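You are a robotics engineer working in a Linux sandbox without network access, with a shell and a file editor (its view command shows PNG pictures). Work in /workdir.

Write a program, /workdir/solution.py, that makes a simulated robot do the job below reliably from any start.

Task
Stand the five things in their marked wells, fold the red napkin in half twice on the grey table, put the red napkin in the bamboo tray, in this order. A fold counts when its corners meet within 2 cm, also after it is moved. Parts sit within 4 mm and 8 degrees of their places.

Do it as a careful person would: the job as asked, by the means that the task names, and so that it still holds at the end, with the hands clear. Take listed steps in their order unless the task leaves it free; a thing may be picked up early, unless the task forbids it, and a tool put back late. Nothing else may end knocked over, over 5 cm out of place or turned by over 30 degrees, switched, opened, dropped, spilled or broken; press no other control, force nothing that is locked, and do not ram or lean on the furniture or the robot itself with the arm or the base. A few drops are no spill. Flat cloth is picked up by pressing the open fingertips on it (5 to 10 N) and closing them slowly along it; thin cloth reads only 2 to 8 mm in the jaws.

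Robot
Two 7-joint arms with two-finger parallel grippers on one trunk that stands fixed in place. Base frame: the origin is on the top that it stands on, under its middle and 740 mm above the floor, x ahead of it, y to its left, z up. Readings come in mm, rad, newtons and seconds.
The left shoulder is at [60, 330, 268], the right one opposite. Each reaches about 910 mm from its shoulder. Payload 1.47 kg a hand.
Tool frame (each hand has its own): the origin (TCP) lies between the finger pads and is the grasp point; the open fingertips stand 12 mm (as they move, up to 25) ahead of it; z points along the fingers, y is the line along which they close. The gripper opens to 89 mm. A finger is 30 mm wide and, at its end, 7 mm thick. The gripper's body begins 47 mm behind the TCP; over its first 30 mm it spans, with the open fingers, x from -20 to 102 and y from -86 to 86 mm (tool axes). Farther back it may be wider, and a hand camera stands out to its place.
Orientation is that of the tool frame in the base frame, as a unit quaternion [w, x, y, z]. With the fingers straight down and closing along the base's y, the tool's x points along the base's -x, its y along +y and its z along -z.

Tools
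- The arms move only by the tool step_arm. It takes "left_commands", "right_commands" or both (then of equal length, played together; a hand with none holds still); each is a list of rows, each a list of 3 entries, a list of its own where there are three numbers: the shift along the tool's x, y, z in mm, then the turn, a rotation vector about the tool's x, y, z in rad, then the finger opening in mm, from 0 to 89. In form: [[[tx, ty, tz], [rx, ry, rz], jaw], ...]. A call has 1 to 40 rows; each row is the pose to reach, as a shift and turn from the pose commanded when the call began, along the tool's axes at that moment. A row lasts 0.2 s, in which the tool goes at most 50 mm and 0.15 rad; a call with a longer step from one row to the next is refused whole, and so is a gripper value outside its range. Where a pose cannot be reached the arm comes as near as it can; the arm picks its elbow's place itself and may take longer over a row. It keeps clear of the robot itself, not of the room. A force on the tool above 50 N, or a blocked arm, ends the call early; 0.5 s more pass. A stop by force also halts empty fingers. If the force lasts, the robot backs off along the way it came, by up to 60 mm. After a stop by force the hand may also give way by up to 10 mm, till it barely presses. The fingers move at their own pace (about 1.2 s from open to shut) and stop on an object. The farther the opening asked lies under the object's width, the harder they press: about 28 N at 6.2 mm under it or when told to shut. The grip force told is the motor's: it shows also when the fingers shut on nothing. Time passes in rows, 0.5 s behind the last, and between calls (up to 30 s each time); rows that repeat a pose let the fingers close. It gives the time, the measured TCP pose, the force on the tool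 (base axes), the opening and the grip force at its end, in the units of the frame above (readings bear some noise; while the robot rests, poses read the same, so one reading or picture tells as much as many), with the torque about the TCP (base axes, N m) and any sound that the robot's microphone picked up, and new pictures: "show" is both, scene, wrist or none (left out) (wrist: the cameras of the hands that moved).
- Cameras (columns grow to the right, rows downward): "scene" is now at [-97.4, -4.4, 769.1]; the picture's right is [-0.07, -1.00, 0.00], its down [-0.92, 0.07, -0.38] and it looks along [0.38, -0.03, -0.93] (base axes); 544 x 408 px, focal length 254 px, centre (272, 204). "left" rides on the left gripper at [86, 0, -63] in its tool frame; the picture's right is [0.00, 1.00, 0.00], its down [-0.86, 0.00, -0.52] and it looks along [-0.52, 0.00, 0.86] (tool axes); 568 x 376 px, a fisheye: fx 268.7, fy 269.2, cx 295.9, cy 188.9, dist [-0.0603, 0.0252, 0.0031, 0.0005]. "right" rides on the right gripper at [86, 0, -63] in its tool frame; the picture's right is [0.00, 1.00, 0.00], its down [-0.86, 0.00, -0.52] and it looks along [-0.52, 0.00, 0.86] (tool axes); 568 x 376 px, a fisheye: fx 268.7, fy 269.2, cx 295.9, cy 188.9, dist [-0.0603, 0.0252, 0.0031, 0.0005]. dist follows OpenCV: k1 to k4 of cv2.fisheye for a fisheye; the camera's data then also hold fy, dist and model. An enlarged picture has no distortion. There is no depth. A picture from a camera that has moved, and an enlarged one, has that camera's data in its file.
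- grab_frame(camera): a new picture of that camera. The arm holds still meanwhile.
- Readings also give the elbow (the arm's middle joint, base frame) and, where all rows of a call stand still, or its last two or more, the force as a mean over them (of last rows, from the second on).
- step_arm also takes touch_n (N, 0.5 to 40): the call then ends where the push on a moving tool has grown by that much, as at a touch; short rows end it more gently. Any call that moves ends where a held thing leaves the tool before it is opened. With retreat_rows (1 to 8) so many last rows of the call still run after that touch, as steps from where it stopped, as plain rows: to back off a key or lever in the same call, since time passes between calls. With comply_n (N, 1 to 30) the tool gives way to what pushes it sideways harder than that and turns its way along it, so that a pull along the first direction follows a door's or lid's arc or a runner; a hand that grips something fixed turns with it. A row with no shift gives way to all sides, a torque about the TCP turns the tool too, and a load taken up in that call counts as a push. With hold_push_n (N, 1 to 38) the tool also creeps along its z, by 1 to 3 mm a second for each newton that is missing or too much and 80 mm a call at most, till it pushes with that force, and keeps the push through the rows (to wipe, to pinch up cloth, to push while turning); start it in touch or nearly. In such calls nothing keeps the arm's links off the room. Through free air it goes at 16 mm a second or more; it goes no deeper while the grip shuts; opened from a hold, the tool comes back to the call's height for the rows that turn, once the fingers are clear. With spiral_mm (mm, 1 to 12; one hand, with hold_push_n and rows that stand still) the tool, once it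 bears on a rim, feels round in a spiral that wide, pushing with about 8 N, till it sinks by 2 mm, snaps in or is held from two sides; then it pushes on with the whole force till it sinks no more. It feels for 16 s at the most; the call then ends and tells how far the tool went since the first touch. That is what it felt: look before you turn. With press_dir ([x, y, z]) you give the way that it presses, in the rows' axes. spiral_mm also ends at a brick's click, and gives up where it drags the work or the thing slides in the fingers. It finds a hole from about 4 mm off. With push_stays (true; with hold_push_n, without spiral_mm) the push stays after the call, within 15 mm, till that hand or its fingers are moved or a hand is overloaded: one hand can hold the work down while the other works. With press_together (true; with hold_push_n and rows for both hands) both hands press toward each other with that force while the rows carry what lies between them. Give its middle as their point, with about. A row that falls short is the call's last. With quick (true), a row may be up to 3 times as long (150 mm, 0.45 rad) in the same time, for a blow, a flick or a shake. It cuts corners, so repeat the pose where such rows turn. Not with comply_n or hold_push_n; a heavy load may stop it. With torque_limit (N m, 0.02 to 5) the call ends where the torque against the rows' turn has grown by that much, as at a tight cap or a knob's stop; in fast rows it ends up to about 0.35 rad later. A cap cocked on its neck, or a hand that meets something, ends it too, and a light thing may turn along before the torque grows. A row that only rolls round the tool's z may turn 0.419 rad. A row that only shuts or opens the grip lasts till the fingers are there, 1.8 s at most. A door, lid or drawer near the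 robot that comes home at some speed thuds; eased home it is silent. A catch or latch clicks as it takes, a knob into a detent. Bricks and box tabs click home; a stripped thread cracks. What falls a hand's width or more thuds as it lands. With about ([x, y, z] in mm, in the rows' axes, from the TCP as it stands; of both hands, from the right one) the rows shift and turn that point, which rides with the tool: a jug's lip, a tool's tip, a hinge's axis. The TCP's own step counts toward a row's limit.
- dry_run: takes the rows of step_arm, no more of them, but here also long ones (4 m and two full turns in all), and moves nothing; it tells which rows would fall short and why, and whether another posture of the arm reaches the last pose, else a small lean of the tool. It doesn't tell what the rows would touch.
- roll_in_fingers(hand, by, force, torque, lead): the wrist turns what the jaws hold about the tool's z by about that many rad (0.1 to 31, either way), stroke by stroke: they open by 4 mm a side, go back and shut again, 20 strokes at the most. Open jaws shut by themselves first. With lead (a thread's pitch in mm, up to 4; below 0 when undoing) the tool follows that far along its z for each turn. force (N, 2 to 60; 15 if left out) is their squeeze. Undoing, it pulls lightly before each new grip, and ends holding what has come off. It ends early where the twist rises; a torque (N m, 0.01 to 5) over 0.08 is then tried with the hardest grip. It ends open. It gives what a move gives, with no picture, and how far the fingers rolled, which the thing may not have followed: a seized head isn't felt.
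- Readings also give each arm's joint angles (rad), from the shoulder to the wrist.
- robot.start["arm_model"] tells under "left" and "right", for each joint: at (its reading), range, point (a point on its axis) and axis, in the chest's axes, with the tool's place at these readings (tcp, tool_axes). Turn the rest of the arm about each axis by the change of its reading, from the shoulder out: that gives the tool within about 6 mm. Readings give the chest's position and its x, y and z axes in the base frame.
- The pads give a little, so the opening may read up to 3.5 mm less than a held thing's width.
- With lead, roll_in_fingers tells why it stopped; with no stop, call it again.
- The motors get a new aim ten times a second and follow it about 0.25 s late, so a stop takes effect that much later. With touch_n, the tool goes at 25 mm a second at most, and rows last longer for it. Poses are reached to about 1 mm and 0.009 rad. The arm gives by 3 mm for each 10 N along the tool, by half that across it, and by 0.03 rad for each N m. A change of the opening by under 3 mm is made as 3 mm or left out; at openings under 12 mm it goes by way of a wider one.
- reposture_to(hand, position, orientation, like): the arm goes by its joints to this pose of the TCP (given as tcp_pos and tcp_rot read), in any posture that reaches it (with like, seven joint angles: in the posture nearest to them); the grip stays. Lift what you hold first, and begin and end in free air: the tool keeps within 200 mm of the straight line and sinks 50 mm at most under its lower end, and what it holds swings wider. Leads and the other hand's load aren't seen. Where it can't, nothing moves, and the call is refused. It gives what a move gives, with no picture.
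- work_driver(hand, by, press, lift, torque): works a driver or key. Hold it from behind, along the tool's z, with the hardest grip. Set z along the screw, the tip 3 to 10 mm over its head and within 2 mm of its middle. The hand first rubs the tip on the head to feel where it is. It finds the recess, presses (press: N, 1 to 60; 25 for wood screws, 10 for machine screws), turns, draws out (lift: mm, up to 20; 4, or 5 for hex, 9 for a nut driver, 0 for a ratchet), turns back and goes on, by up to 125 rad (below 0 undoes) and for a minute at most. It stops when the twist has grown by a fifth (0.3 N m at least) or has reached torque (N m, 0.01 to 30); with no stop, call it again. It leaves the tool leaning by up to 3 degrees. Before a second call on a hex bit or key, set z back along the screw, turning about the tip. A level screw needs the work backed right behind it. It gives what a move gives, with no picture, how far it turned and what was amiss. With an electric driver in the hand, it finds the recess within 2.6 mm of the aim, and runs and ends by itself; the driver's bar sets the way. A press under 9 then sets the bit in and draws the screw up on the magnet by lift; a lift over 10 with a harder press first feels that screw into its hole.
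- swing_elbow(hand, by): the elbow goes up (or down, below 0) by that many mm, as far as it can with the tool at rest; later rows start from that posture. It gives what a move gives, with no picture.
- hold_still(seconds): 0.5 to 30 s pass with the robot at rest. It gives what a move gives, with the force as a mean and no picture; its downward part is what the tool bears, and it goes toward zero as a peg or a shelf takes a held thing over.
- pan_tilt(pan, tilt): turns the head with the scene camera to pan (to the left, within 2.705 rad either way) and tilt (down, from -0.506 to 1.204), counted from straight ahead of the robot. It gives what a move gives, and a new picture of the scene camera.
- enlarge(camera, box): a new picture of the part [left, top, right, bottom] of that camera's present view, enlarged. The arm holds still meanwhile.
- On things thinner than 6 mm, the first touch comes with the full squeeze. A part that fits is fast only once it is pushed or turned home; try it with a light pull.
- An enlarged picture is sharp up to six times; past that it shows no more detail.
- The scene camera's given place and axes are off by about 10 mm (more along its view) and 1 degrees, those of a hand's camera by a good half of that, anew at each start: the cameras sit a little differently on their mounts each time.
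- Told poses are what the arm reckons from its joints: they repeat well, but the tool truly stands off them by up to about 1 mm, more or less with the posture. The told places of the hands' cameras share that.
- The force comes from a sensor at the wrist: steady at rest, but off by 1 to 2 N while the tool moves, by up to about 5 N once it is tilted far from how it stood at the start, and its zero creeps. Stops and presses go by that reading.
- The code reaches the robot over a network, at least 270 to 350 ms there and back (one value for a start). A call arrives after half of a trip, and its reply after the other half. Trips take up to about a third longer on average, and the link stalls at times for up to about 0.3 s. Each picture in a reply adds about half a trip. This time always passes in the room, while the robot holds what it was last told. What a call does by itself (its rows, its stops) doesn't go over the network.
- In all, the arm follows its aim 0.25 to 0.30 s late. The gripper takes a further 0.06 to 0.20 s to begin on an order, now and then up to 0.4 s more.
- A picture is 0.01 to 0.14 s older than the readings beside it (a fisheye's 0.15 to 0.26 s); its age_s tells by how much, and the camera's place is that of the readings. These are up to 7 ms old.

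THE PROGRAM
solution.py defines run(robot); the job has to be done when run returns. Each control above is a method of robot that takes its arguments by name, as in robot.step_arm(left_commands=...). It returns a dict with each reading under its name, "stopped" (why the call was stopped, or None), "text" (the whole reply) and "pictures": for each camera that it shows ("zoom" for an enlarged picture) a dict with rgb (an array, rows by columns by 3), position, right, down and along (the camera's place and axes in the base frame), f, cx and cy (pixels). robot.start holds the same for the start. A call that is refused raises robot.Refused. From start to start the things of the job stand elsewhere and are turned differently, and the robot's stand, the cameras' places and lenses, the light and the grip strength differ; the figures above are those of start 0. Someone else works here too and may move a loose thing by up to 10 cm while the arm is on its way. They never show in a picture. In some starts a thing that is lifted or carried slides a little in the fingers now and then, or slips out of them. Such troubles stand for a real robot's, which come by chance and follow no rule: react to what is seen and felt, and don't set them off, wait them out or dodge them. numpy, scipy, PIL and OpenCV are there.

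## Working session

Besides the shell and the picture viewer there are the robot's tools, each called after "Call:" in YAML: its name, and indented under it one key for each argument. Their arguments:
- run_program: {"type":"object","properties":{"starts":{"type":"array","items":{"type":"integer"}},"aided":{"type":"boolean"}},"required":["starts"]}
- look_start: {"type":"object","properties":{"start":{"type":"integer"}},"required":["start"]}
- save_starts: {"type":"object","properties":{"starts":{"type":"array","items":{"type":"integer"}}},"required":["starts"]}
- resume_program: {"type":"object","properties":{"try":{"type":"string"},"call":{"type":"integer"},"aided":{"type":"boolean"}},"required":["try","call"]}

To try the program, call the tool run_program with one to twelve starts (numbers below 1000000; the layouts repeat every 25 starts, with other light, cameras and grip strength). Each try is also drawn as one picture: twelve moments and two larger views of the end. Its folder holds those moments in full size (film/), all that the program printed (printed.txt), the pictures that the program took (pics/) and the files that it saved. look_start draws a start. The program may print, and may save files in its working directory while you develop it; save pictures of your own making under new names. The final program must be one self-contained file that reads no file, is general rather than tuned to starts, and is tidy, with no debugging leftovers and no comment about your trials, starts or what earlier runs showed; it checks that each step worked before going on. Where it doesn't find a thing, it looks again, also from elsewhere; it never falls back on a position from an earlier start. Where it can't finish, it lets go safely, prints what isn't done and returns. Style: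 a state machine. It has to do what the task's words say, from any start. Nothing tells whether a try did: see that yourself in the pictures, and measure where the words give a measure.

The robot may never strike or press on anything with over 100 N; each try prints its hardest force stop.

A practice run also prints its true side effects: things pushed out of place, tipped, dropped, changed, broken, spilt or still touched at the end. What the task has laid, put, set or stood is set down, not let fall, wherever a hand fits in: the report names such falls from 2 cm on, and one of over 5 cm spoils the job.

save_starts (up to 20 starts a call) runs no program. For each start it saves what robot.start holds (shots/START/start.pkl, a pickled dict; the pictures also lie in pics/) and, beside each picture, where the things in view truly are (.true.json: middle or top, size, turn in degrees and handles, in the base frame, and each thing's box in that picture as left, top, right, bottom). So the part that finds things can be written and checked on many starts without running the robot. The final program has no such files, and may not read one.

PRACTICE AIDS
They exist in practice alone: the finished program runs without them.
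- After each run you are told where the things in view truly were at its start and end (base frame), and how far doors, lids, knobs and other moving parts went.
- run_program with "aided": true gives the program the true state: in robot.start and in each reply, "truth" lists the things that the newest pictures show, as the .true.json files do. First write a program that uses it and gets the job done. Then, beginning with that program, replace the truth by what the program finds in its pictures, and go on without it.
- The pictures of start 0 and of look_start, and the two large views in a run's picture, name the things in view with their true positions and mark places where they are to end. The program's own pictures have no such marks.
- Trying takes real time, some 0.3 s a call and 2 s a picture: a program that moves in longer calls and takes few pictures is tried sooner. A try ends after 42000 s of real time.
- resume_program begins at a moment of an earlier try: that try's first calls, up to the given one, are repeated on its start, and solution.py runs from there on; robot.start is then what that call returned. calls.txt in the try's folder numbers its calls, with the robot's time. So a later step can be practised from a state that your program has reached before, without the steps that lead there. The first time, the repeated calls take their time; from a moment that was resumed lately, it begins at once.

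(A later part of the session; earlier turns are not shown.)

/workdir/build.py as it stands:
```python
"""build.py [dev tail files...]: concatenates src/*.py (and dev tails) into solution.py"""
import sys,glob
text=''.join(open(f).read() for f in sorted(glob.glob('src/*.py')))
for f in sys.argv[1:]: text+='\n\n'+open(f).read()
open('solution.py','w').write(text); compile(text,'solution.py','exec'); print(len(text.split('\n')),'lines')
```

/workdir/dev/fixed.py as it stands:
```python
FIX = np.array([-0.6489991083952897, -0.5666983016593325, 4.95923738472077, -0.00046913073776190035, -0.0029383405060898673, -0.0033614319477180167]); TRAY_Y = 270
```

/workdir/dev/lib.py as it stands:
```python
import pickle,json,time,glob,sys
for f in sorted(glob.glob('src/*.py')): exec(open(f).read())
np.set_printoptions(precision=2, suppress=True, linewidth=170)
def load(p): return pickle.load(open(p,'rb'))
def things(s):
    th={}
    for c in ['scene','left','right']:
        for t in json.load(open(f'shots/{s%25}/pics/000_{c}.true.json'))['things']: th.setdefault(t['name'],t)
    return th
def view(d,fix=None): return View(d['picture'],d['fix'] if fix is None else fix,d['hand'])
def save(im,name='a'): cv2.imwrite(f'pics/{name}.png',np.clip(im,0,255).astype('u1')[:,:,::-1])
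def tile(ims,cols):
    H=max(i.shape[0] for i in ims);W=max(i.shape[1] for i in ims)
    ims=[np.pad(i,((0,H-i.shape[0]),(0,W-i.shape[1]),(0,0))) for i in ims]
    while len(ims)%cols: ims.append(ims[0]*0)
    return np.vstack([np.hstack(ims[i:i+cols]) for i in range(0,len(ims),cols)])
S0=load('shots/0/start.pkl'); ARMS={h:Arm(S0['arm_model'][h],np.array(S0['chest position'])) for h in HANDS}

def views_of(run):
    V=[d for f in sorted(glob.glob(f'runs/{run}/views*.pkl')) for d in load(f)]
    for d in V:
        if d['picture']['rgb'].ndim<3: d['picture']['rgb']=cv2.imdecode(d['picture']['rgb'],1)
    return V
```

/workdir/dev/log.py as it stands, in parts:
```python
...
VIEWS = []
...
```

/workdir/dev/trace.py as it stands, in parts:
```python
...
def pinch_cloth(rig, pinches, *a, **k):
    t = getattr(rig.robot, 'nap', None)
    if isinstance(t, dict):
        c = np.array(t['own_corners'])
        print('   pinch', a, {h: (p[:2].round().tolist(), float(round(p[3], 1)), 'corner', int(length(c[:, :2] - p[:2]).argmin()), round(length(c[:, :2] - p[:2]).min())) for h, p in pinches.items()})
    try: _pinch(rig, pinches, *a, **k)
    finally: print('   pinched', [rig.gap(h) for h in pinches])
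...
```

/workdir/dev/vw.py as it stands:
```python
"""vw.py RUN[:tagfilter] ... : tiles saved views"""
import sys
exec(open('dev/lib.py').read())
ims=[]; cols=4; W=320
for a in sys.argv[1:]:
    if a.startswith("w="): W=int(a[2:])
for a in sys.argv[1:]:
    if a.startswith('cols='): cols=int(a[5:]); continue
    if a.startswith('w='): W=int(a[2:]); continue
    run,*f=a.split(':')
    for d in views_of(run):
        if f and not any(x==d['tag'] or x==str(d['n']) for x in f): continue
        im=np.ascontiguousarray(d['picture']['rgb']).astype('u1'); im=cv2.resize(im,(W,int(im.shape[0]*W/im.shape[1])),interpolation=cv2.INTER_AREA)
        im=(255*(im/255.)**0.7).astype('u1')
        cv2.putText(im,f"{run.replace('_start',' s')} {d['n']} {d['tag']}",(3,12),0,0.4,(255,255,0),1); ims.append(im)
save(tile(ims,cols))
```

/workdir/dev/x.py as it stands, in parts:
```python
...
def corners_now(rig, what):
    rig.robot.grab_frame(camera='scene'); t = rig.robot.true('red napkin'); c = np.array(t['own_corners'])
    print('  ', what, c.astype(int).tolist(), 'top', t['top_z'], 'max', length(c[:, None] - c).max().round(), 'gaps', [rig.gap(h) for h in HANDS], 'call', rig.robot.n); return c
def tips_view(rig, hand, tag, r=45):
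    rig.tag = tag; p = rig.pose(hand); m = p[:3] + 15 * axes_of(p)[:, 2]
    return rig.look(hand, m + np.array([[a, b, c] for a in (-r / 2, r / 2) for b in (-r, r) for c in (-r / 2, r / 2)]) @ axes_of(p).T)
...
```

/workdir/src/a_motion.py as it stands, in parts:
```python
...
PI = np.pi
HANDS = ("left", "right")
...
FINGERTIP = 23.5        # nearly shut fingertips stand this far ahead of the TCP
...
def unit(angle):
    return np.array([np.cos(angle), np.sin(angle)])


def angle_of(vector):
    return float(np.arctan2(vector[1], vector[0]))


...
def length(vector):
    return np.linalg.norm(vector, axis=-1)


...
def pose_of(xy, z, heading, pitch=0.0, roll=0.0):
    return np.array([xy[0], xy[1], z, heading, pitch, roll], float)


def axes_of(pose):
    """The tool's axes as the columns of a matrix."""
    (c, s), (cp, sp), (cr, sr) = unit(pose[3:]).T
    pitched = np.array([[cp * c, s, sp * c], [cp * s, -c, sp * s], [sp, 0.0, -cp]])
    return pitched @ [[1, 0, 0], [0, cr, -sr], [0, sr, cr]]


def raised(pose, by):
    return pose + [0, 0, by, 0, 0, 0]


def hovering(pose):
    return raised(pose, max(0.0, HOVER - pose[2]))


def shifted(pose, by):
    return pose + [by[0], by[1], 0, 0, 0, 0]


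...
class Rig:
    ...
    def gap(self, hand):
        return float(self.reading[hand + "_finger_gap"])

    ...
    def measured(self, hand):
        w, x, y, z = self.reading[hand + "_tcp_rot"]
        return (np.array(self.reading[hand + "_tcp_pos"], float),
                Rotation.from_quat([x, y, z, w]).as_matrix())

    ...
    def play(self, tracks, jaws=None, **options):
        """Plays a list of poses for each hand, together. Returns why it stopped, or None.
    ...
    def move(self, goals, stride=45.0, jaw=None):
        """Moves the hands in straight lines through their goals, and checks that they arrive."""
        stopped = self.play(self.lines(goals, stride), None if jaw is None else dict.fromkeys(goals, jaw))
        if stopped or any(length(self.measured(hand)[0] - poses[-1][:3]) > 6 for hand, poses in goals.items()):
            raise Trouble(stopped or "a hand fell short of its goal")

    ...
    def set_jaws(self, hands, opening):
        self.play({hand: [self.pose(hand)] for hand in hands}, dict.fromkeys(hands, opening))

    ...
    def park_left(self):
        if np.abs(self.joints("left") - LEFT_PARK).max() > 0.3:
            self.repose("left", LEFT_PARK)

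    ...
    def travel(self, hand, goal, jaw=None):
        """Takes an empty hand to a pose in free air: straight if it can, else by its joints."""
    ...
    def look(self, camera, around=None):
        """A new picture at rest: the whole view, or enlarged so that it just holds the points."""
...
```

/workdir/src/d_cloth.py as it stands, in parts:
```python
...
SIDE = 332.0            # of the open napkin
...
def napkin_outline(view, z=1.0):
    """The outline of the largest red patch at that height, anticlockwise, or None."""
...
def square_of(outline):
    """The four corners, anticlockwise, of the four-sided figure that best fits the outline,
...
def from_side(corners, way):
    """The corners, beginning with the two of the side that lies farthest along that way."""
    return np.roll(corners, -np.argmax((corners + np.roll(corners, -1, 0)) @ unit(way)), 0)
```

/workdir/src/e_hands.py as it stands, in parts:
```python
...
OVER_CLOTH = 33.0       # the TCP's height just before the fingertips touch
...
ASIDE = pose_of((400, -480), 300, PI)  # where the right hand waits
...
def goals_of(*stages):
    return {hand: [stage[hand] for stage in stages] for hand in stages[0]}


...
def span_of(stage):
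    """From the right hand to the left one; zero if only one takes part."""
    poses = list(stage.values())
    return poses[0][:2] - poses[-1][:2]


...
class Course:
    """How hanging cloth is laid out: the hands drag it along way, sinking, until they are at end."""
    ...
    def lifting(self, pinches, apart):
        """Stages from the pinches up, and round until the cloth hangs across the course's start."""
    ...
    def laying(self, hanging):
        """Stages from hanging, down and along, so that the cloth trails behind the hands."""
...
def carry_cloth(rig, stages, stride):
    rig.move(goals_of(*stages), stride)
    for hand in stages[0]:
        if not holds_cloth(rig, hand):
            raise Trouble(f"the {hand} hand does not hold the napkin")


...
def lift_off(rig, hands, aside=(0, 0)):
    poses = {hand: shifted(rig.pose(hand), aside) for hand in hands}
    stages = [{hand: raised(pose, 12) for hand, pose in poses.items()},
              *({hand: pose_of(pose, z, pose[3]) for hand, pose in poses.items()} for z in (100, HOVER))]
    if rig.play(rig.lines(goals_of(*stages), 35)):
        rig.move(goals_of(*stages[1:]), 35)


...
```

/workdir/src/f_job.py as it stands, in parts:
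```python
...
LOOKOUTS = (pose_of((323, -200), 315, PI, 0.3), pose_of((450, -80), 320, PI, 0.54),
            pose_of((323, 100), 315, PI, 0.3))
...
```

```bash
cd /workdir; cat >> dev/y.py <<'EOF'
def slide_top(rig, xs, y, by, force=4):
    poses = {'left': pose_of((xs[0], y), OVER_CLOTH, PI), 'right': pose_of((xs[1], y), OVER_CLOTH, 0.0)}
    for h in HANDS[::-1]: rig.travel(h, hovering(poses[h]), 30)
    rig.move(goals_of({h: raised(p, 20) for h, p in poses.items()}, poses), 35, 30)
    rig.play({h: [shifted(rig.pose(h), (0, s * by)) for s in np.r_[np.zeros(7), np.linspace(0, 1, 6), 1]] for h in HANDS}, hold_push_n=force)
    rig.move({h: [raised(rig.pose(h), 30), hovering(rig.pose(h))] for h in HANDS}); corners_now(rig, 'slid')
def strip_pinch(place, outward, depth, pitch):
    """the fingertips' outer edge lands depth inside the place"""
    pose = pose_of(np.array(place) - depth * unit(outward), OVER_CLOTH, outward, -pitch)
    low = axes_of(pose) @ [15, 0, FINGERTIP]
    return np.r_[pose[:2] - low[:2], 9.5 - low[2], pose[3:]]
def strip_fold(rig, M, O, depth=4, pitch=0.2, opening=46, end=425, aside=22, shots=True):
    pin = {'left': strip_pinch(M, PI / 2, depth, pitch), 'right': strip_pinch(O, -PI / 2, 8, 0.05)}
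    for h in HANDS[::-1]: rig.travel(h, hovering(pin[h]), opening)
    if shots:
        rig.move(goals_of({h: raised(p, 25) for h, p in pin.items()}, pin), 35, opening); tips_view(rig, 'left', 'over', 45)
    pinch_cloth(rig, pin, opening, (0, 0)); print('   gripped', [(rig.gap(h), rig.reading[h + '_grip_force']) for h in HANDS])
    tips_view(rig, 'left', 'gripped', 60); corners_now(rig, 'gripped')
    course = Course(np.array((end, -25)), 0.0, SIDE / 2 - 16, PI / 2, 0.5); apart = length(span_of(pin)) - 5
    stages = course.lifting({h: pose_of(rig.pose(h), OVER_CLOTH + 15, p[3]) for h, p in pin.items()}, apart)
    carry_cloth(rig, stages, 25); rig.tag = 'hanging'; rig.look('left'); corners_now(rig, 'hanging')
    carry_cloth(rig, course.laying(stages[-1]), 25); corners_now(rig, 'down')
    rig.set_jaws(HANDS, 26); lift_off(rig, HANDS, (aside, 0))
    rig.tag = 'laid'; rig.look('left'); corners_now(rig, 'LAID')
EOF
cat > dev/queue.txt <<'EOF'
slide_top(rig,(240,400),20,-9); rig.park_left(); rig.travel('right', LOOKOUTS[1], 89); o=napkin_outline(rig.look('right')); q=from_side(square_of(o)[0],-PI/2); print(q); e=q.reshape(2,2,2).mean(1); strip_fold(rig,e[1],e[0])
EOF
python3 build.py dev/log.py dev/fixed.py dev/y.py dev/x.py
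```

```text
1664 lines
```

Call:
resume_program:
  try: "041_start0"
  call: 180
  aided: true

```text
start 0: the program ran to its end; ended at 449 s after 36 calls; force stops 0; side effects: none; picture: runs/046_start0/film.png
truly, at the start (base frame, mm): salt shaker middle [89.0, -233.0, 32.0], turned -155.0 degrees; pepper shaker middle [356.0, -372.0, 32.0], turned -31.0 degrees; oil cruet middle [430.0, -299.0, 38.0], turned -31.0 degrees; toothpick case middle [225.0, -190.0, 36.0], turned 85.0 degrees; water cup middle [337.0, -213.0, 36.0], turned -119.0 degrees; red napkin middle [321.0, -45.0, 18.0], its own corners [[302.0, -93.0, 1.0], [224.0, -34.0, 17.0], [289.0, 75.0, 1.0], [430.0, -140.0, 3.0]], 32% lying open; grey table top [153.0, -15.0, 0.0], turned -90.0 degrees; taste tray top [341.0, 270.0, 5.0], turned 90.0 degrees; hand grip middle [285.0, -560.0, 6.0], turned 90.0 degrees; bamboo tray middle [301.0, 270.0, 10.0], turned 90.0 degrees; seed catcher middle [285.0, -655.0, 10.0], turned 90.0 degrees; cap nut middle [195.0, -555.0, 9.0], turned -90.0 degrees
truly, at the end (base frame, mm): salt shaker middle [188.0, 169.0, 37.0], turned 92.0 degrees; pepper shaker middle [188.0, 215.0, 37.0], turned 9.0 degrees; oil cruet middle [188.0, 264.0, 43.0], turned -28.0 degrees; toothpick case middle [187.0, 308.0, 41.0], turned 60.0 degrees; red napkin middle [343.0, -36.0, 8.0], its own corners [[265.0, 10.0, 1.0], [236.0, -27.0, 15.0], [265.0, 54.0, 6.0], [288.0, 48.0, 1.0]], 28% lying open; grey table top [153.0, -15.0, 0.0], turned -90.0 degrees; taste tray top [340.0, 270.0, 5.0], turned 90.0 degrees; bamboo tray middle [300.0, 270.0, 10.0], turned 90.0 degrees
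truly, parts that move: red mailer left inner wall turns from 90 (shut) to 0 (open) degrees: 0 at the start, 0 to 0 on the way, 0 at the end; red mailer left wall top turns from 90 (shut) to 0 (open) degrees: 0 at the start, 0 to 0 on the way, 0 at the end; red mailer left outer wall turns from 90 (shut) to 0 (open) degrees: -0 at the start, -0 to -0 on the way, -0 at the end; red mailer left front ear turns from 90 (shut) to 0 (open) degrees: -0 at the start, -0 to -0 on the way, -0 at the end; red mailer left back ear turns from 90 (shut) to 0 (open) degrees: 0 at the start, 0 to 0 on the way, 0 at the end; red mailer front wall turns from 90 (shut) to 0 (open) degrees: 0 at the start, 0 to 0 on the way, 0 at the end
```

```bash
cd /workdir; cat runs/046_start0/log.txt | cut -c1-250; grep hold_push runs/046_start0/calls.log | cut -c1-220; python3 dev/vw.py 046_start0 w=420 cols=3
```

```text
CODE slide_top(rig,(240,400),20,-9); rig.park_left(); rig.travel('right', LOOKOUTS[1], 89); o=napkin_outline(rig.look('right')); q=from_side(square_of(o)[0],-PI/2); print(q); e=q.reshape(2,2,2).mean(1); strip_fold(rig,e[1],e[0])
   slid [[487, 53, 1], [154, 53, 1], [150, 53, 9], [480, 52, 2]] top 9.0 max 337.0 gaps [30.0, 30.0] call 8
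[[ 149.63 -114.13]
 [ 489.15 -109.35]
 [ 485.37   55.14]
 [ 148.06   51.59]]
   gripped [(2.0, 27.9), (2.4, 28.1)]
   gripped [[473, 46, 1], [170, 49, 1], [167, 48, 9], [463, 47, 2]] top 31.0 max 306.0 gaps [2.0, 2.4] call 25
   hanging [[241, 10, 1], [205, -14, 1], [206, 55, 26], [243, 47, 26]] top 190.0 max 76.0 gaps [2.0, 2.4] call 29
   down [[265, 10, 1], [236, -27, 15], [265, 54, 6], [288, 48, 1]] top 30.0 max 92.0 gaps [2.0, 2.4] call 31
   LAID [[265, 10, 1], [236, -27, 15], [265, 54, 6], [288, 48, 1]] top 30.0 max 92.0 gaps [26.0, 26.4] call 36
6 step_arm {'left_commands': 14, 'right_commands': 14, 'hold_push_n': 4} real 68 t=382.9 |l [240.3, 11.1, 26.7] F[1.1, -0.2, 3.0] gap 30.4 gf 0.5 |r [400.8, 10.6, 27.2] F[-0.4, 1.0, 3.4] gap 30.4 gf 1.2 None
21 step_arm {'left_commands': 17, 'right_commands': 17, 'hold_push_n': 8.0} real 341 t=428.3 |l [319.2, 36.3, 28.6] F[-0.6, -1.4, 8.1] gap 4.0 gf 4.9 |r [320.7, -88.0, 27.2] F[-0.1, 1.6, 5.1] gap 2.4 gf 28.0 None
```

```bash
cd /workdir; cat >> dev/y.py <<'EOF'
def tip_of(opening): return FINGERTIP - 11 * (opening / 89) ** 3
def squeeze(rig, hands, a, b, force, step=4, dwell=1, settle=0):
    ops = np.r_[[a] * settle, np.repeat(np.linspace(a, b, int(abs(a - b) / step) + 1)[1:], dwell), b]
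    rig.play({h: [raised(rig.pose(h), tip_of(o) - tip_of(a)) for o in ops] for h in hands}, dict.fromkeys(hands, ops), hold_push_n=force)
def probe(rig, places, sets, by=24):
    for i, (opening, force, step, dwell) in enumerate(sets):
        pin = {h: pose_of(p, tip_of(opening) + 8, PI / 2) for h, p in places.items()}
        if i == 0:
            for h in HANDS[::-1]: rig.travel(h, hovering(pin[h]), opening)
        rig.move(goals_of({h: raised(p, 10) for h, p in pin.items()}, pin), 35, opening)
        squeeze(rig, places, opening, opening - by, force, step, dwell, 7)
        print('  ', rig.robot.n, opening, force, step, dwell, [(rig.gap(h), rig.measured(h)[0][2], rig.force(h)[2]) for h in places])
        for h in places:
            rig.tag = f'{h[0]} {opening} {force} {step} {dwell}'; p = rig.pose(h)
            rig.robot.n; v = rig.robot.enlarge(camera=h, box=[190, 150, 400, 290])['pictures']['zoom']
            VIEWS.append(dict(picture=dict(v, rgb=cv2.imencode('.png', np.asarray(v['rgb'], np.uint8))[1]), n=rig.robot.n, tag=rig.tag))
        squeeze(rig, places, opening - by, opening, force, 6)
        rig.move({h: [raised(rig.pose(h), 14)] for h in places})
    corners_now(rig, 'end')
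EOF
cat > dev/queue.txt <<'EOF'
probe(rig, {'left': (222, 43), 'right': (415, 44)}, [(46,8,5,1),(46,4,3,2),(66,8,5,1),(66,4,4,1),(88,8,4,1),(88,4,4,1),(66,2,4,1),(66,14,4,1)])
EOF
python3 build.py dev/log.py dev/fixed.py dev/y.py dev/x.py
```

```text
1683 lines
```

Call:
resume_program:
  try: "041_start0"
  call: 180
  aided: true

```text
start 0: the program ran to its end; ended at 488 s after 51 calls; force stops 0; side effects: none; picture: runs/047_start0/film.png
truly, at the start (base frame, mm): salt shaker middle [89.0, -233.0, 32.0], turned -155.0 degrees; pepper shaker middle [356.0, -372.0, 32.0], turned -31.0 degrees; oil cruet middle [430.0, -299.0, 38.0], turned -31.0 degrees; toothpick case middle [225.0, -190.0, 36.0], turned 85.0 degrees; water cup middle [337.0, -213.0, 36.0], turned -119.0 degrees; red napkin middle [321.0, -45.0, 18.0], its own corners [[302.0, -93.0, 1.0], [224.0, -34.0, 17.0], [289.0, 75.0, 1.0], [430.0, -140.0, 3.0]], 32% lying open; grey table top [153.0, -15.0, 0.0], turned -90.0 degrees; taste tray top [341.0, 270.0, 5.0], turned 90.0 degrees; hand grip middle [285.0, -560.0, 6.0], turned 90.0 degrees; bamboo tray middle [301.0, 270.0, 10.0], turned 90.0 degrees; seed catcher middle [285.0, -655.0, 10.0], turned 90.0 degrees; cap nut middle [195.0, -555.0, 9.0], turned -90.0 degrees
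truly, at the end (base frame, mm): salt shaker middle [188.0, 169.0, 37.0], turned 92.0 degrees; pepper shaker middle [188.0, 215.0, 37.0], turned 9.0 degrees; oil cruet middle [188.0, 264.0, 43.0], turned -28.0 degrees; toothpick case middle [187.0, 308.0, 41.0], turned 60.0 degrees; water cup middle [188.0, 359.0, 41.0], turned -111.0 degrees; red napkin middle [334.0, -13.0, 2.0], its own corners [[480.0, 80.0, 1.0], [169.0, 51.0, 1.0], [165.0, 53.0, 5.0], [478.0, 74.0, 2.0]], 50% lying open; grey table top [153.0, -15.0, 0.0], turned -90.0 degrees; taste tray top [340.0, 270.0, 5.0], turned 90.0 degrees; bamboo tray middle [300.0, 270.0, 10.0], turned 90.0 degrees
truly, parts that move: red mailer left inner wall turns from 90 (shut) to 0 (open) degrees: 0 at the start, 0 to 0 on the way, 0 at the end; red mailer left wall top turns from 90 (shut) to 0 (open) degrees: 0 at the start, 0 to 0 on the way, 0 at the end; red mailer left outer wall turns from 90 (shut) to 0 (open) degrees: -0 at the start, -0 to -0 on the way, -0 at the end; red mailer left front ear turns from 90 (shut) to 0 (open) degrees: -0 at the start, -0 to -0 on the way, -0 at the end; red mailer left back ear turns from 90 (shut) to 0 (open) degrees: 0 at the start, 0 to 0 on the way, 0 at the end; red mailer front wall turns from 90 (shut) to 0 (open) degrees: 0 at the start, 0 to 0 on the way, 0 at the end
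```

```bash
cd /workdir; cat runs/047_start0/log.txt | cut -c1-250 | sed 's/np.float64//g'; python3 dev/vw.py 047_start0 w=330 cols=4
```

```text
CODE probe(rig, {'left': (222, 43), 'right': (415, 44)}, [(46,8,5,1),(46,4,3,2),(66,8,5,1),(66,4,4,1),(88,8,4,1),(88,4,4,1),(66,2,4,1),(66,14,4,1)])
   5 46 8 5 1 [(20.0, (27.1), (7.2)), (18.8, (27.8), (8.3))]
   11 46 4 3 2 [(22.0, (27.2), (5.0)), (21.6, (27.9), (3.6))]
   17 66 8 5 1 [(40.4, (26.0), (8.3)), (41.2, (26.4), (8.5))]
   23 66 4 4 1 [(40.0, (26.2), (2.8)), (41.2, (26.6), (4.9))]
   29 88 8 4 1 [(63.2, (22.2), (8.5)), (62.4, (22.8), (8.4))]
   35 88 4 4 1 [(62.8, (22.5), (4.0)), (62.8, (23.1), (4.0))]
   41 66 2 4 1 [(41.6, (26.3), (1.2)), (40.4, (27.2), (1.1))]
   47 66 14 4 1 [(43.2, (24.9), (13.2)), (42.0, (26.1), (12.8))]
Traceback (most recent call last):
  File "solution.py", line 1548, in run
    try: main(Logged(robot))
         ~~~~^^^^^^^^^^^^^^^
  File "solution.py", line 1681, in main
    exec(lines[0], dict(globals(), rig=rig))
    ~~~~^^^^^^^^^^^^^^^^^^^^^^^^^^^^^^^^^^^^
  File "<string>", line 1, in <module>
  File "solution.py", line 1647, in probe
    rig.move({h: [raised(rig.pose(h), 14)] for h in places})
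    ~~~~~~~~^^^^^^^^^^^^^^^^^^^^^^^^^^^^^^^^^^^^^^^^^^^^^^^^
  File "solution.py", line 307, in move
    raise Trouble(stopped or "a hand fell short of its goal")
<run_path>.Trouble: stopped in row 1 (left hand): the held thing left the tool; the commanded pose is now the measured one
```

View /workdir/pics/a.png

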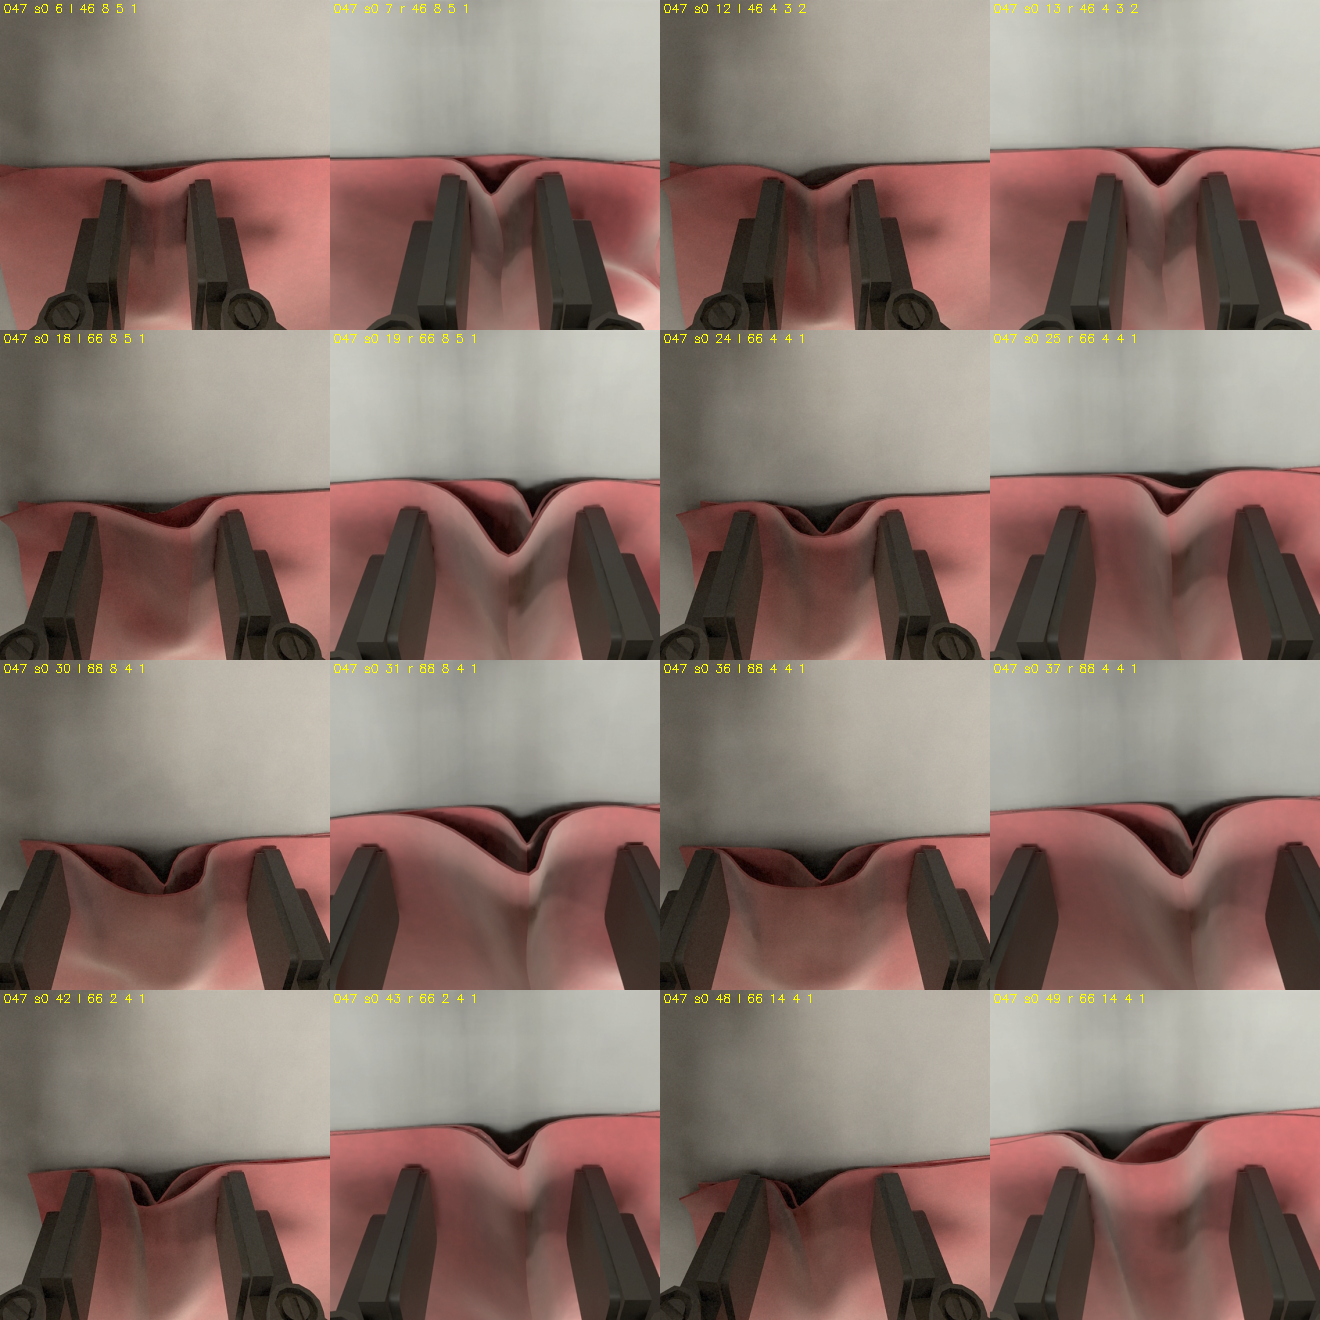

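```bash
cd /workdir; cat >> dev/y.py <<'EOF'
def tip_of(opening): return FINGERTIP - 11.5 * (opening / 89) ** 2.6
def wide_pinch(rig, pin, opening, force, drift=(0, 0), shut=0, step=4):
    pin = {h: np.r_[p[:2], tip_of(opening) + 9, p[3:]] for h, p in pin.items()}
    rig.move(goals_of({h: raised(p, 25) for h, p in pin.items()}, pin), 35, opening)
    ops = np.r_[[opening] * 10, np.linspace(opening, shut, int((opening - shut) / step) + 1)[1:], shut]
    rig.play({h: [raised(shifted(rig.pose(h), np.multiply(drift, 1 - o / opening)), tip_of(o) - tip_of(opening)) for o in ops] for h in pin}, dict.fromkeys(pin, ops), hold_push_n=force)
    print('   pressed', [(rig.gap(h), rig.reading[h + '_grip_force'], float(rig.measured(h)[0][2]), float(rig.force(h)[2])) for h in pin])
    rig.play({h: [raised(rig.pose(h), 14)] for h in pin}); rig.aim.update({h: rig.measured(h) for h in pin})
    print('   gripped', [(rig.gap(h), rig.reading[h + '_grip_force']) for h in pin])
def wide_fold(rig, ends, opening=70, force=3, end=(425, -25), aside=22, floor=0.0, drag=45, drift=(0, 0), lean=0.5, release=26, bite=None, **k):
    ends = np.array(ends, float); along = angle_of(ends[1] - ends[0])
    poses = [pose_of(e + s * 16 * unit(along), OVER_CLOTH, along + (PI if s > 0 else 0)) for e, s in zip(ends, (1, -1))]
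    pin = dict(zip(HANDS, sorted(poses, key=lambda p: -p[1])))
    for h in HANDS[::-1]: rig.travel(h, hovering(pin[h]), opening)
    wide_pinch(rig, pin, opening, force, drift, **k); tips_view(rig, 'left', 'gripped', 50); corners_now(rig, 'gripped')
    course = Course(np.array(end), 0.0, SIDE / 2 - (opening / 2 if bite is None else bite), PI / 2, lean, floor, drag); apart = length(span_of(pin)) - 3
    stages = course.lifting({h: pose_of(rig.pose(h), OVER_CLOTH + 15, p[3]) for h, p in pin.items()}, apart)
    carry_cloth(rig, stages, 25); corners_now(rig, 'hanging')
    carry_cloth(rig, course.laying(stages[-1]), 25); corners_now(rig, 'down')
    rig.set_jaws(HANDS, release); lift_off(rig, HANDS, (aside, 0))
    rig.tag = 'laid'; rig.look('left'); corners_now(rig, 'LAID')
def seen_corners(rig):
    rig.park_left(); rig.travel('right', LOOKOUTS[1], 89); rig.tag = 'survey'; q = square_of(napkin_outline(rig.look('right')))[0]; print('   seen', q.round().tolist()); return q
EOF
cat > dev/queue.txt <<'EOF'
wide_fold(rig, [(319,-105),(316.5,61)], end=(410,-25)); q=from_side(seen_corners(rig),0); wide_fold(rig, q[:2]-(12,0), 50, 3, end=(414,246), aside=6, floor=5, drag=28, bite=16, drift=(-12,0))
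EOF
python3 build.py dev/log.py dev/fixed.py dev/y.py dev/x.py
```

```text
1706 lines
```

Call:
resume_program:
  try: "041_start0"
  call: 180
  aided: true

```text
start 0: the program ran to its end; ended at 479 s after 42 calls; force stops 0; side effects: none; picture: runs/048_start0/film.png
truly, at the start (base frame, mm): salt shaker middle [89.0, -233.0, 32.0], turned -155.0 degrees; pepper shaker middle [356.0, -372.0, 32.0], turned -31.0 degrees; oil cruet middle [430.0, -299.0, 38.0], turned -31.0 degrees; toothpick case middle [225.0, -190.0, 36.0], turned 85.0 degrees; water cup middle [337.0, -213.0, 36.0], turned -119.0 degrees; red napkin middle [321.0, -45.0, 18.0], its own corners [[302.0, -93.0, 1.0], [224.0, -34.0, 17.0], [289.0, 75.0, 1.0], [430.0, -140.0, 3.0]], 32% lying open; grey table top [153.0, -15.0, 0.0], turned -90.0 degrees; taste tray top [341.0, 270.0, 5.0], turned 90.0 degrees; hand grip middle [285.0, -560.0, 6.0], turned 90.0 degrees; bamboo tray middle [301.0, 270.0, 10.0], turned 90.0 degrees; seed catcher middle [285.0, -655.0, 10.0], turned 90.0 degrees; cap nut middle [195.0, -555.0, 9.0], turned -90.0 degrees
truly, at the end (base frame, mm): salt shaker middle [188.0, 169.0, 37.0], turned 92.0 degrees; pepper shaker middle [188.0, 215.0, 37.0], turned 9.0 degrees; oil cruet middle [188.0, 264.0, 43.0], turned -28.0 degrees; toothpick case middle [187.0, 308.0, 41.0], turned 60.0 degrees; water cup middle [188.0, 359.0, 41.0], turned -111.0 degrees; red napkin middle [344.0, 236.0, 16.0], its own corners [[236.0, 228.0, 6.0], [267.0, 270.0, 9.0], [272.0, 324.0, 7.0], [289.0, 311.0, 9.0]], 25% lying open; grey table top [153.0, -15.0, 0.0], turned -90.0 degrees; taste tray top [340.0, 270.0, 5.0], turned 90.0 degrees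; bamboo tray middle [300.0, 270.0, 10.0], turned 90.0 degrees; sea salt tin middle [301.0, 525.0, 9.0], turned 176.0 degrees; red mailer left inner wall middle [345.0, 624.0, 2.0], turned to 0.0 degrees (shut 90.0, open 0.0); red mailer left wall top middle [345.0, 657.0, 2.0], turned to 0.0 degrees (shut 90.0, open 0.0); red mailer left outer wall middle [345.0, 691.0, 2.0], turned to -0.0 degrees (shut 90.0, open 0.0); red mailer left front ear middle [426.0, 702.0, 2.0], turned to -0.0 degrees (shut 90.0, open 0.0)
truly, parts that move: red mailer left inner wall turns from 90 (shut) to 0 (open) degrees: 0 at the start, 0 to 0 on the way, 0 at the end; red mailer left wall top turns from 90 (shut) to 0 (open) degrees: 0 at the start, 0 to 0 on the way, 0 at the end; red mailer left outer wall turns from 90 (shut) to 0 (open) degrees: -0 at the start, -0 to -0 on the way, -0 at the end; red mailer left front ear turns from 90 (shut) to 0 (open) degrees: -0 at the start, -0 to -0 on the way, -0 at the end; red mailer left back ear turns from 90 (shut) to 0 (open) degrees: 0 at the start, 0 to 0 on the way, 0 at the end; red mailer front wall turns from 90 (shut) to 0 (open) degrees: 0 at the start, 0 to 0 on the way, 0 at the end; red mailer left lid wing turns from 90 (shut) to 0 (open) degrees: 0 at the start, 0 to 0 on the way, 0 at the end
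```

```bash
cd /workdir; cat runs/048_start0/log.txt | cut -c1-250 | sed 's/np.float64//g'; python3 dev/vw.py 048_start0 w=440 cols=3
```

```text
CODE wide_fold(rig, [(319,-105),(316.5,61)], end=(410,-25)); q=from_side(seen_corners(rig),0); wide_fold(rig, q[:2]-(12,0), 50, 3, end=(414,246), aside=6, floor=5, drag=28, bite=16, drift=(-12,0))
   pressed [(3.2, 12.6, 26.7, 2.6), (2.8, 28.2, 26.7, 3.1)]
   gripped [(3.2, 12.2), (2.8, 28.0)]
   gripped [[468, 42, 1], [188, 61, 1], [185, 62, 9], [448, 52, 1]] top 46.0 max 284.0 gaps [3.2, 2.8] call 10
   hanging [[256, 21, 1], [243, 51, 21], [225, 60, 21], [250, 51, 23]] top 186.0 max 54.0 gaps [3.2, 2.8] call 12
   down [[271, 31, 1], [266, 57, 1], [267, 61, 12], [277, 52, 1]] top 42.0 max 32.0 gaps [3.2, 2.8] call 14
   LAID [[271, 31, 1], [266, 56, 1], [267, 60, 12], [277, 52, 1]] top 18.0 max 31.0 gaps [26.0, 25.6] call 19
   seen [[260.0, 57.0], [262.0, -114.0], [431.0, -106.0], [428.0, 64.0]]
   pressed [(12.8, 26.4, 28.3, 2.6), (3.2, 10.5, 27.4, 2.3)]
   gripped [(12.8, 26.3), (3.2, 10.2)]
   gripped [[241, 27, 1], [270, 57, 1], [274, 59, 10], [276, 55, 1]] top 31.0 max 47.0 gaps [12.8, 3.2] call 33
   hanging [[235, 207, 6], [240, 249, 10], [204, 325, 49], [229, 307, 27]] top 198.0 max 129.0 gaps [12.8, 3.2] call 35
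   down [[237, 227, 6], [268, 266, 10], [272, 317, 6], [289, 311, 10]] top 43.0 max 99.0 gaps [12.8, 3.2] call 37
   LAID [[236, 228, 6], [267, 270, 9], [272, 324, 7], [289, 311, 9]] top 42.0 max 103.0 gaps [26.0, 26.0] call 42
```

View /workdir/pics/a.png

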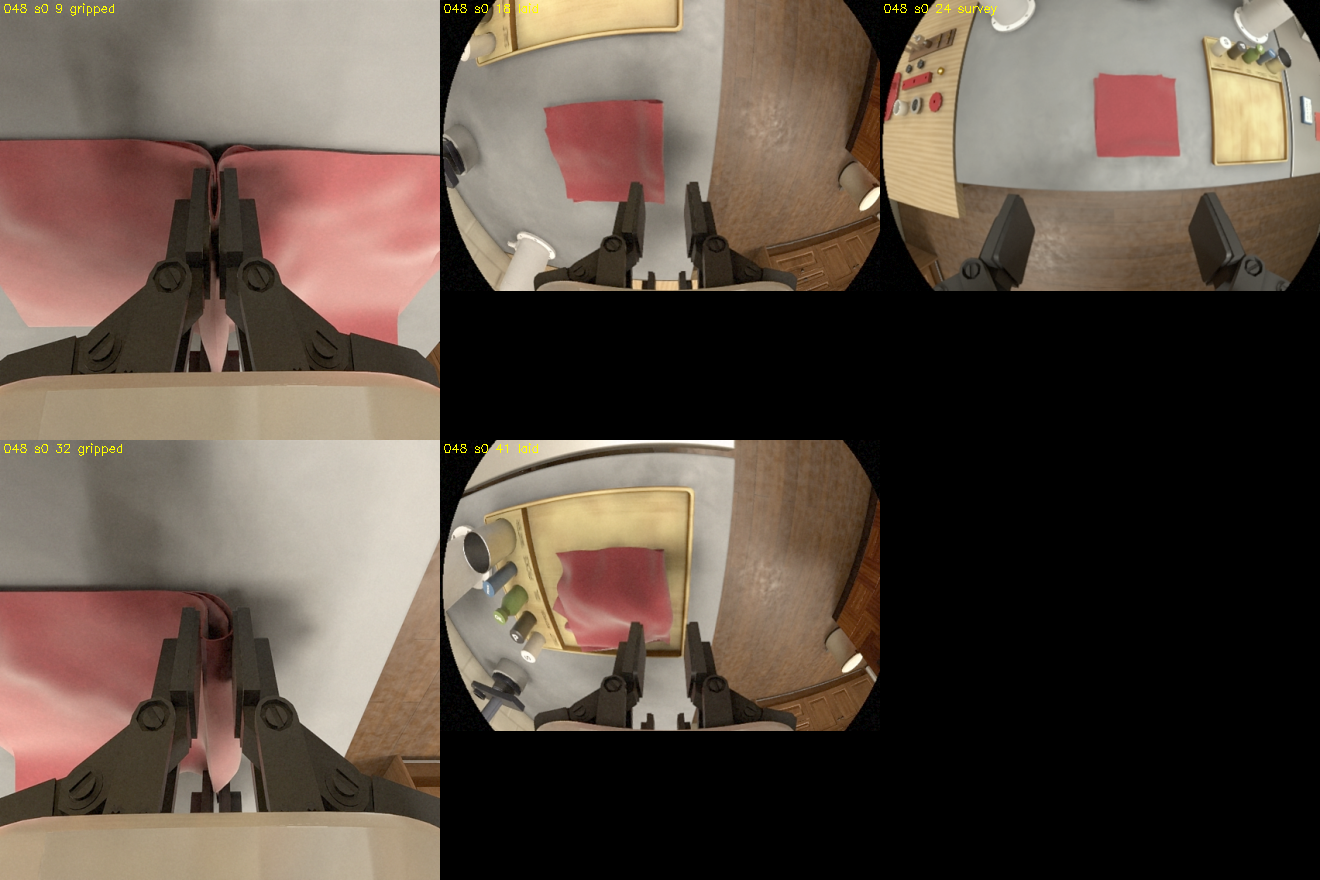

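```bash
cd /workdir; sed -n 196,201p runs/048_start0/calls.txt; cat >> dev/y.py <<'EOF'
def unpinch(rig, hands, opening, force=3, drift=(0, 0), step=5):
    ops = np.r_[[0] * 10, np.linspace(0, opening, int(opening / step) + 1)[1:], opening]
    rig.play({h: [raised(shifted(rig.pose(h), np.multiply(drift, o / opening)), tip_of(o) - tip_of(0)) for o in ops] for h in hands}, dict.fromkeys(hands, ops), hold_push_n=force)
    rig.play({h: [raised(rig.pose(h), 25)] for h in hands})
def pick_place(rig, pin, opening=75, force=3, up=70, shift=(0, 0), **k):
    for h in sorted(pin, reverse=True): rig.travel(h, raised(pin[h], 60), opening)
    wide_pinch(rig, pin, opening, force, **k); h0 = list(pin)[0]; corners_now(rig, 'gripped')
    rig.move({h: [raised(rig.pose(h), up)] for h in pin}, 25); rig.tag = 'up'; rig.look(h0); corners_now(rig, 'up')
    rig.move({h: [shifted(pose_of(rig.pose(h), 36, pin[h][3]), shift)] for h in pin}, 20); corners_now(rig, 'down')
    unpinch(rig, list(pin), opening + 4, force); rig.move({h: [raised(rig.pose(h), 90)] for h in pin}); rig.tag = 'laid'; rig.look(h0); corners_now(rig, 'LAID')
EOF
cat > dev/queue.txt <<'EOF'
rig.travel('right', ASIDE); rig.travel('left', pose_of((262,75),50,PI/2+0.6,-0.2),60); tips_view(rig,'left','corner',50); pick_place(rig, {'left': pose_of((340,0),OVER_CLOTH,PI/2)})
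EOF
python3 build.py dev/log.py dev/fixed.py dev/y.py dev/x.py
```

```text
196 418.7 s step_arm
197 420.1 s hold_still
198 420.4 s grab_frame
199 420.9 s grab_frame
200 426.9 s reposture_to
201 433.3 s reposture_to
1716 lines
```

Call:
resume_program:
  try: "048_start0"
  call: 199
  aided: true

```text
start 0: the program ran to its end; ended at 470 s after 21 calls; force stops 0; side effects: none; picture: runs/049_start0/film.png
truly, at the start (base frame, mm): salt shaker middle [89.0, -233.0, 32.0], turned -155.0 degrees; pepper shaker middle [356.0, -372.0, 32.0], turned -31.0 degrees; oil cruet middle [430.0, -299.0, 38.0], turned -31.0 degrees; toothpick case middle [225.0, -190.0, 36.0], turned 85.0 degrees; water cup middle [337.0, -213.0, 36.0], turned -119.0 degrees; red napkin middle [321.0, -45.0, 18.0], its own corners [[302.0, -93.0, 1.0], [224.0, -34.0, 17.0], [289.0, 75.0, 1.0], [430.0, -140.0, 3.0]], 32% lying open; grey table top [153.0, -15.0, 0.0], turned -90.0 degrees; taste tray top [341.0, 270.0, 5.0], turned 90.0 degrees; hand grip middle [285.0, -560.0, 6.0], turned 90.0 degrees; bamboo tray middle [301.0, 270.0, 10.0], turned 90.0 degrees; seed catcher middle [285.0, -655.0, 10.0], turned 90.0 degrees; cap nut middle [195.0, -555.0, 9.0], turned -90.0 degrees
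truly, at the end (base frame, mm): salt shaker middle [188.0, 169.0, 37.0], turned 92.0 degrees; pepper shaker middle [188.0, 215.0, 37.0], turned 9.0 degrees; oil cruet middle [188.0, 264.0, 43.0], turned -28.0 degrees; toothpick case middle [187.0, 308.0, 41.0], turned 60.0 degrees; water cup middle [188.0, 359.0, 41.0], turned -111.0 degrees; red napkin middle [325.0, -17.0, 9.0], its own corners [[329.0, 48.0, 1.0], [256.0, 36.0, 2.0], [257.0, 61.0, 7.0], [257.0, 62.0, 1.0]], 22% lying open; grey table top [153.0, -15.0, 0.0], turned -90.0 degrees; taste tray top [340.0, 270.0, 5.0], turned 90.0 degrees; bamboo tray middle [300.0, 270.0, 10.0], turned 90.0 degrees; hand grip middle [285.0, -560.0, 6.0], turned 90.0 degrees; seed catcher middle [285.0, -655.0, 10.0], turned 90.0 degrees; cap nut middle [195.0, -555.0, 9.0], turned -90.0 degrees; juice cup middle [285.0, -745.0, 20.0], turned 90.0 degrees; crossbar middle [205.0, -685.0, 9.0], turned 90.0 degrees; washer middle [85.0, -551.0, 17.0], turned 90.0 degrees; star nut middle [148.0, -675.0, 9.0], turned -90.0 degrees
truly, parts that move: red mailer left inner wall turns from 90 (shut) to 0 (open) degrees: 0 at the start, 0 to 0 on the way, 0 at the end; red mailer left wall top turns from 90 (shut) to 0 (open) degrees: 0 at the start, 0 to 0 on the way, 0 at the end; red mailer left outer wall turns from 90 (shut) to 0 (open) degrees: -0 at the start, -0 to -0 on the way, -0 at the end; red mailer left front ear turns from 90 (shut) to 0 (open) degrees: -0 at the start, -0 to -0 on the way, -0 at the end; red mailer left back ear turns from 90 (shut) to 0 (open) degrees: 0 at the start, 0 to 0 on the way, 0 at the end; red mailer front wall turns from 90 (shut) to 0 (open) degrees: 0 at the start, 0 to 0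 on the way, 0 at the end
```

```bash
cd /workdir; cat runs/049_start0/log.txt | cut -c1-250 | sed 's/np.float64//g'; grep hold_push runs/049_start0/calls.log | cut -c1-220; python3 dev/vw.py 049_start0 w=440 cols=3
```

```text
CODE rig.travel('right', ASIDE); rig.travel('left', pose_of((262,75),50,PI/2+0.6,-0.2),60); tips_view(rig,'left','corner',50); pick_place(rig, {'left': pose_of((340,0),OVER_CLOTH,PI/2)})
   pressed [(4.4, 9.2, 30.0, 2.8)]
   gripped [(4.4, 9.0)]
   gripped [[259, 41, 1], [298, 62, 1], [293, 63, 10], [276, 56, 1]] top 50.0 max 44.0 gaps [4.4, 25.6] call 9
   up [[339, 49, 4], [334, 64, 54], [319, 70, 60], [276, 56, 1]] top 120.0 max 79.0 gaps [4.4, 25.6] call 13
   down [[349, 48, 1], [288, 40, 2], [286, 57, 11], [275, 63, 1]] top 48.0 max 76.0 gaps [4.4, 25.6] call 15
   LAID [[329, 48, 1], [256, 36, 2], [257, 61, 7], [257, 62, 1]] top 38.0 max 74.0 gaps [78.8, 25.6] call 21
7 step_arm {'left_commands': 29, 'hold_push_n': 3} real 372 t=450.9 |l [340.1, -0.2, 30.0] F[0.1, -0.4, 2.8] gap 4.4 gf 9.2 None
16 step_arm {'left_commands': 26, 'hold_push_n': 3} real 575 t=464.7 |l [340.6, -0.6, 19.6] F[-0.6, -0.3, 3.8] gap 79.2 gf 1.3 None
```

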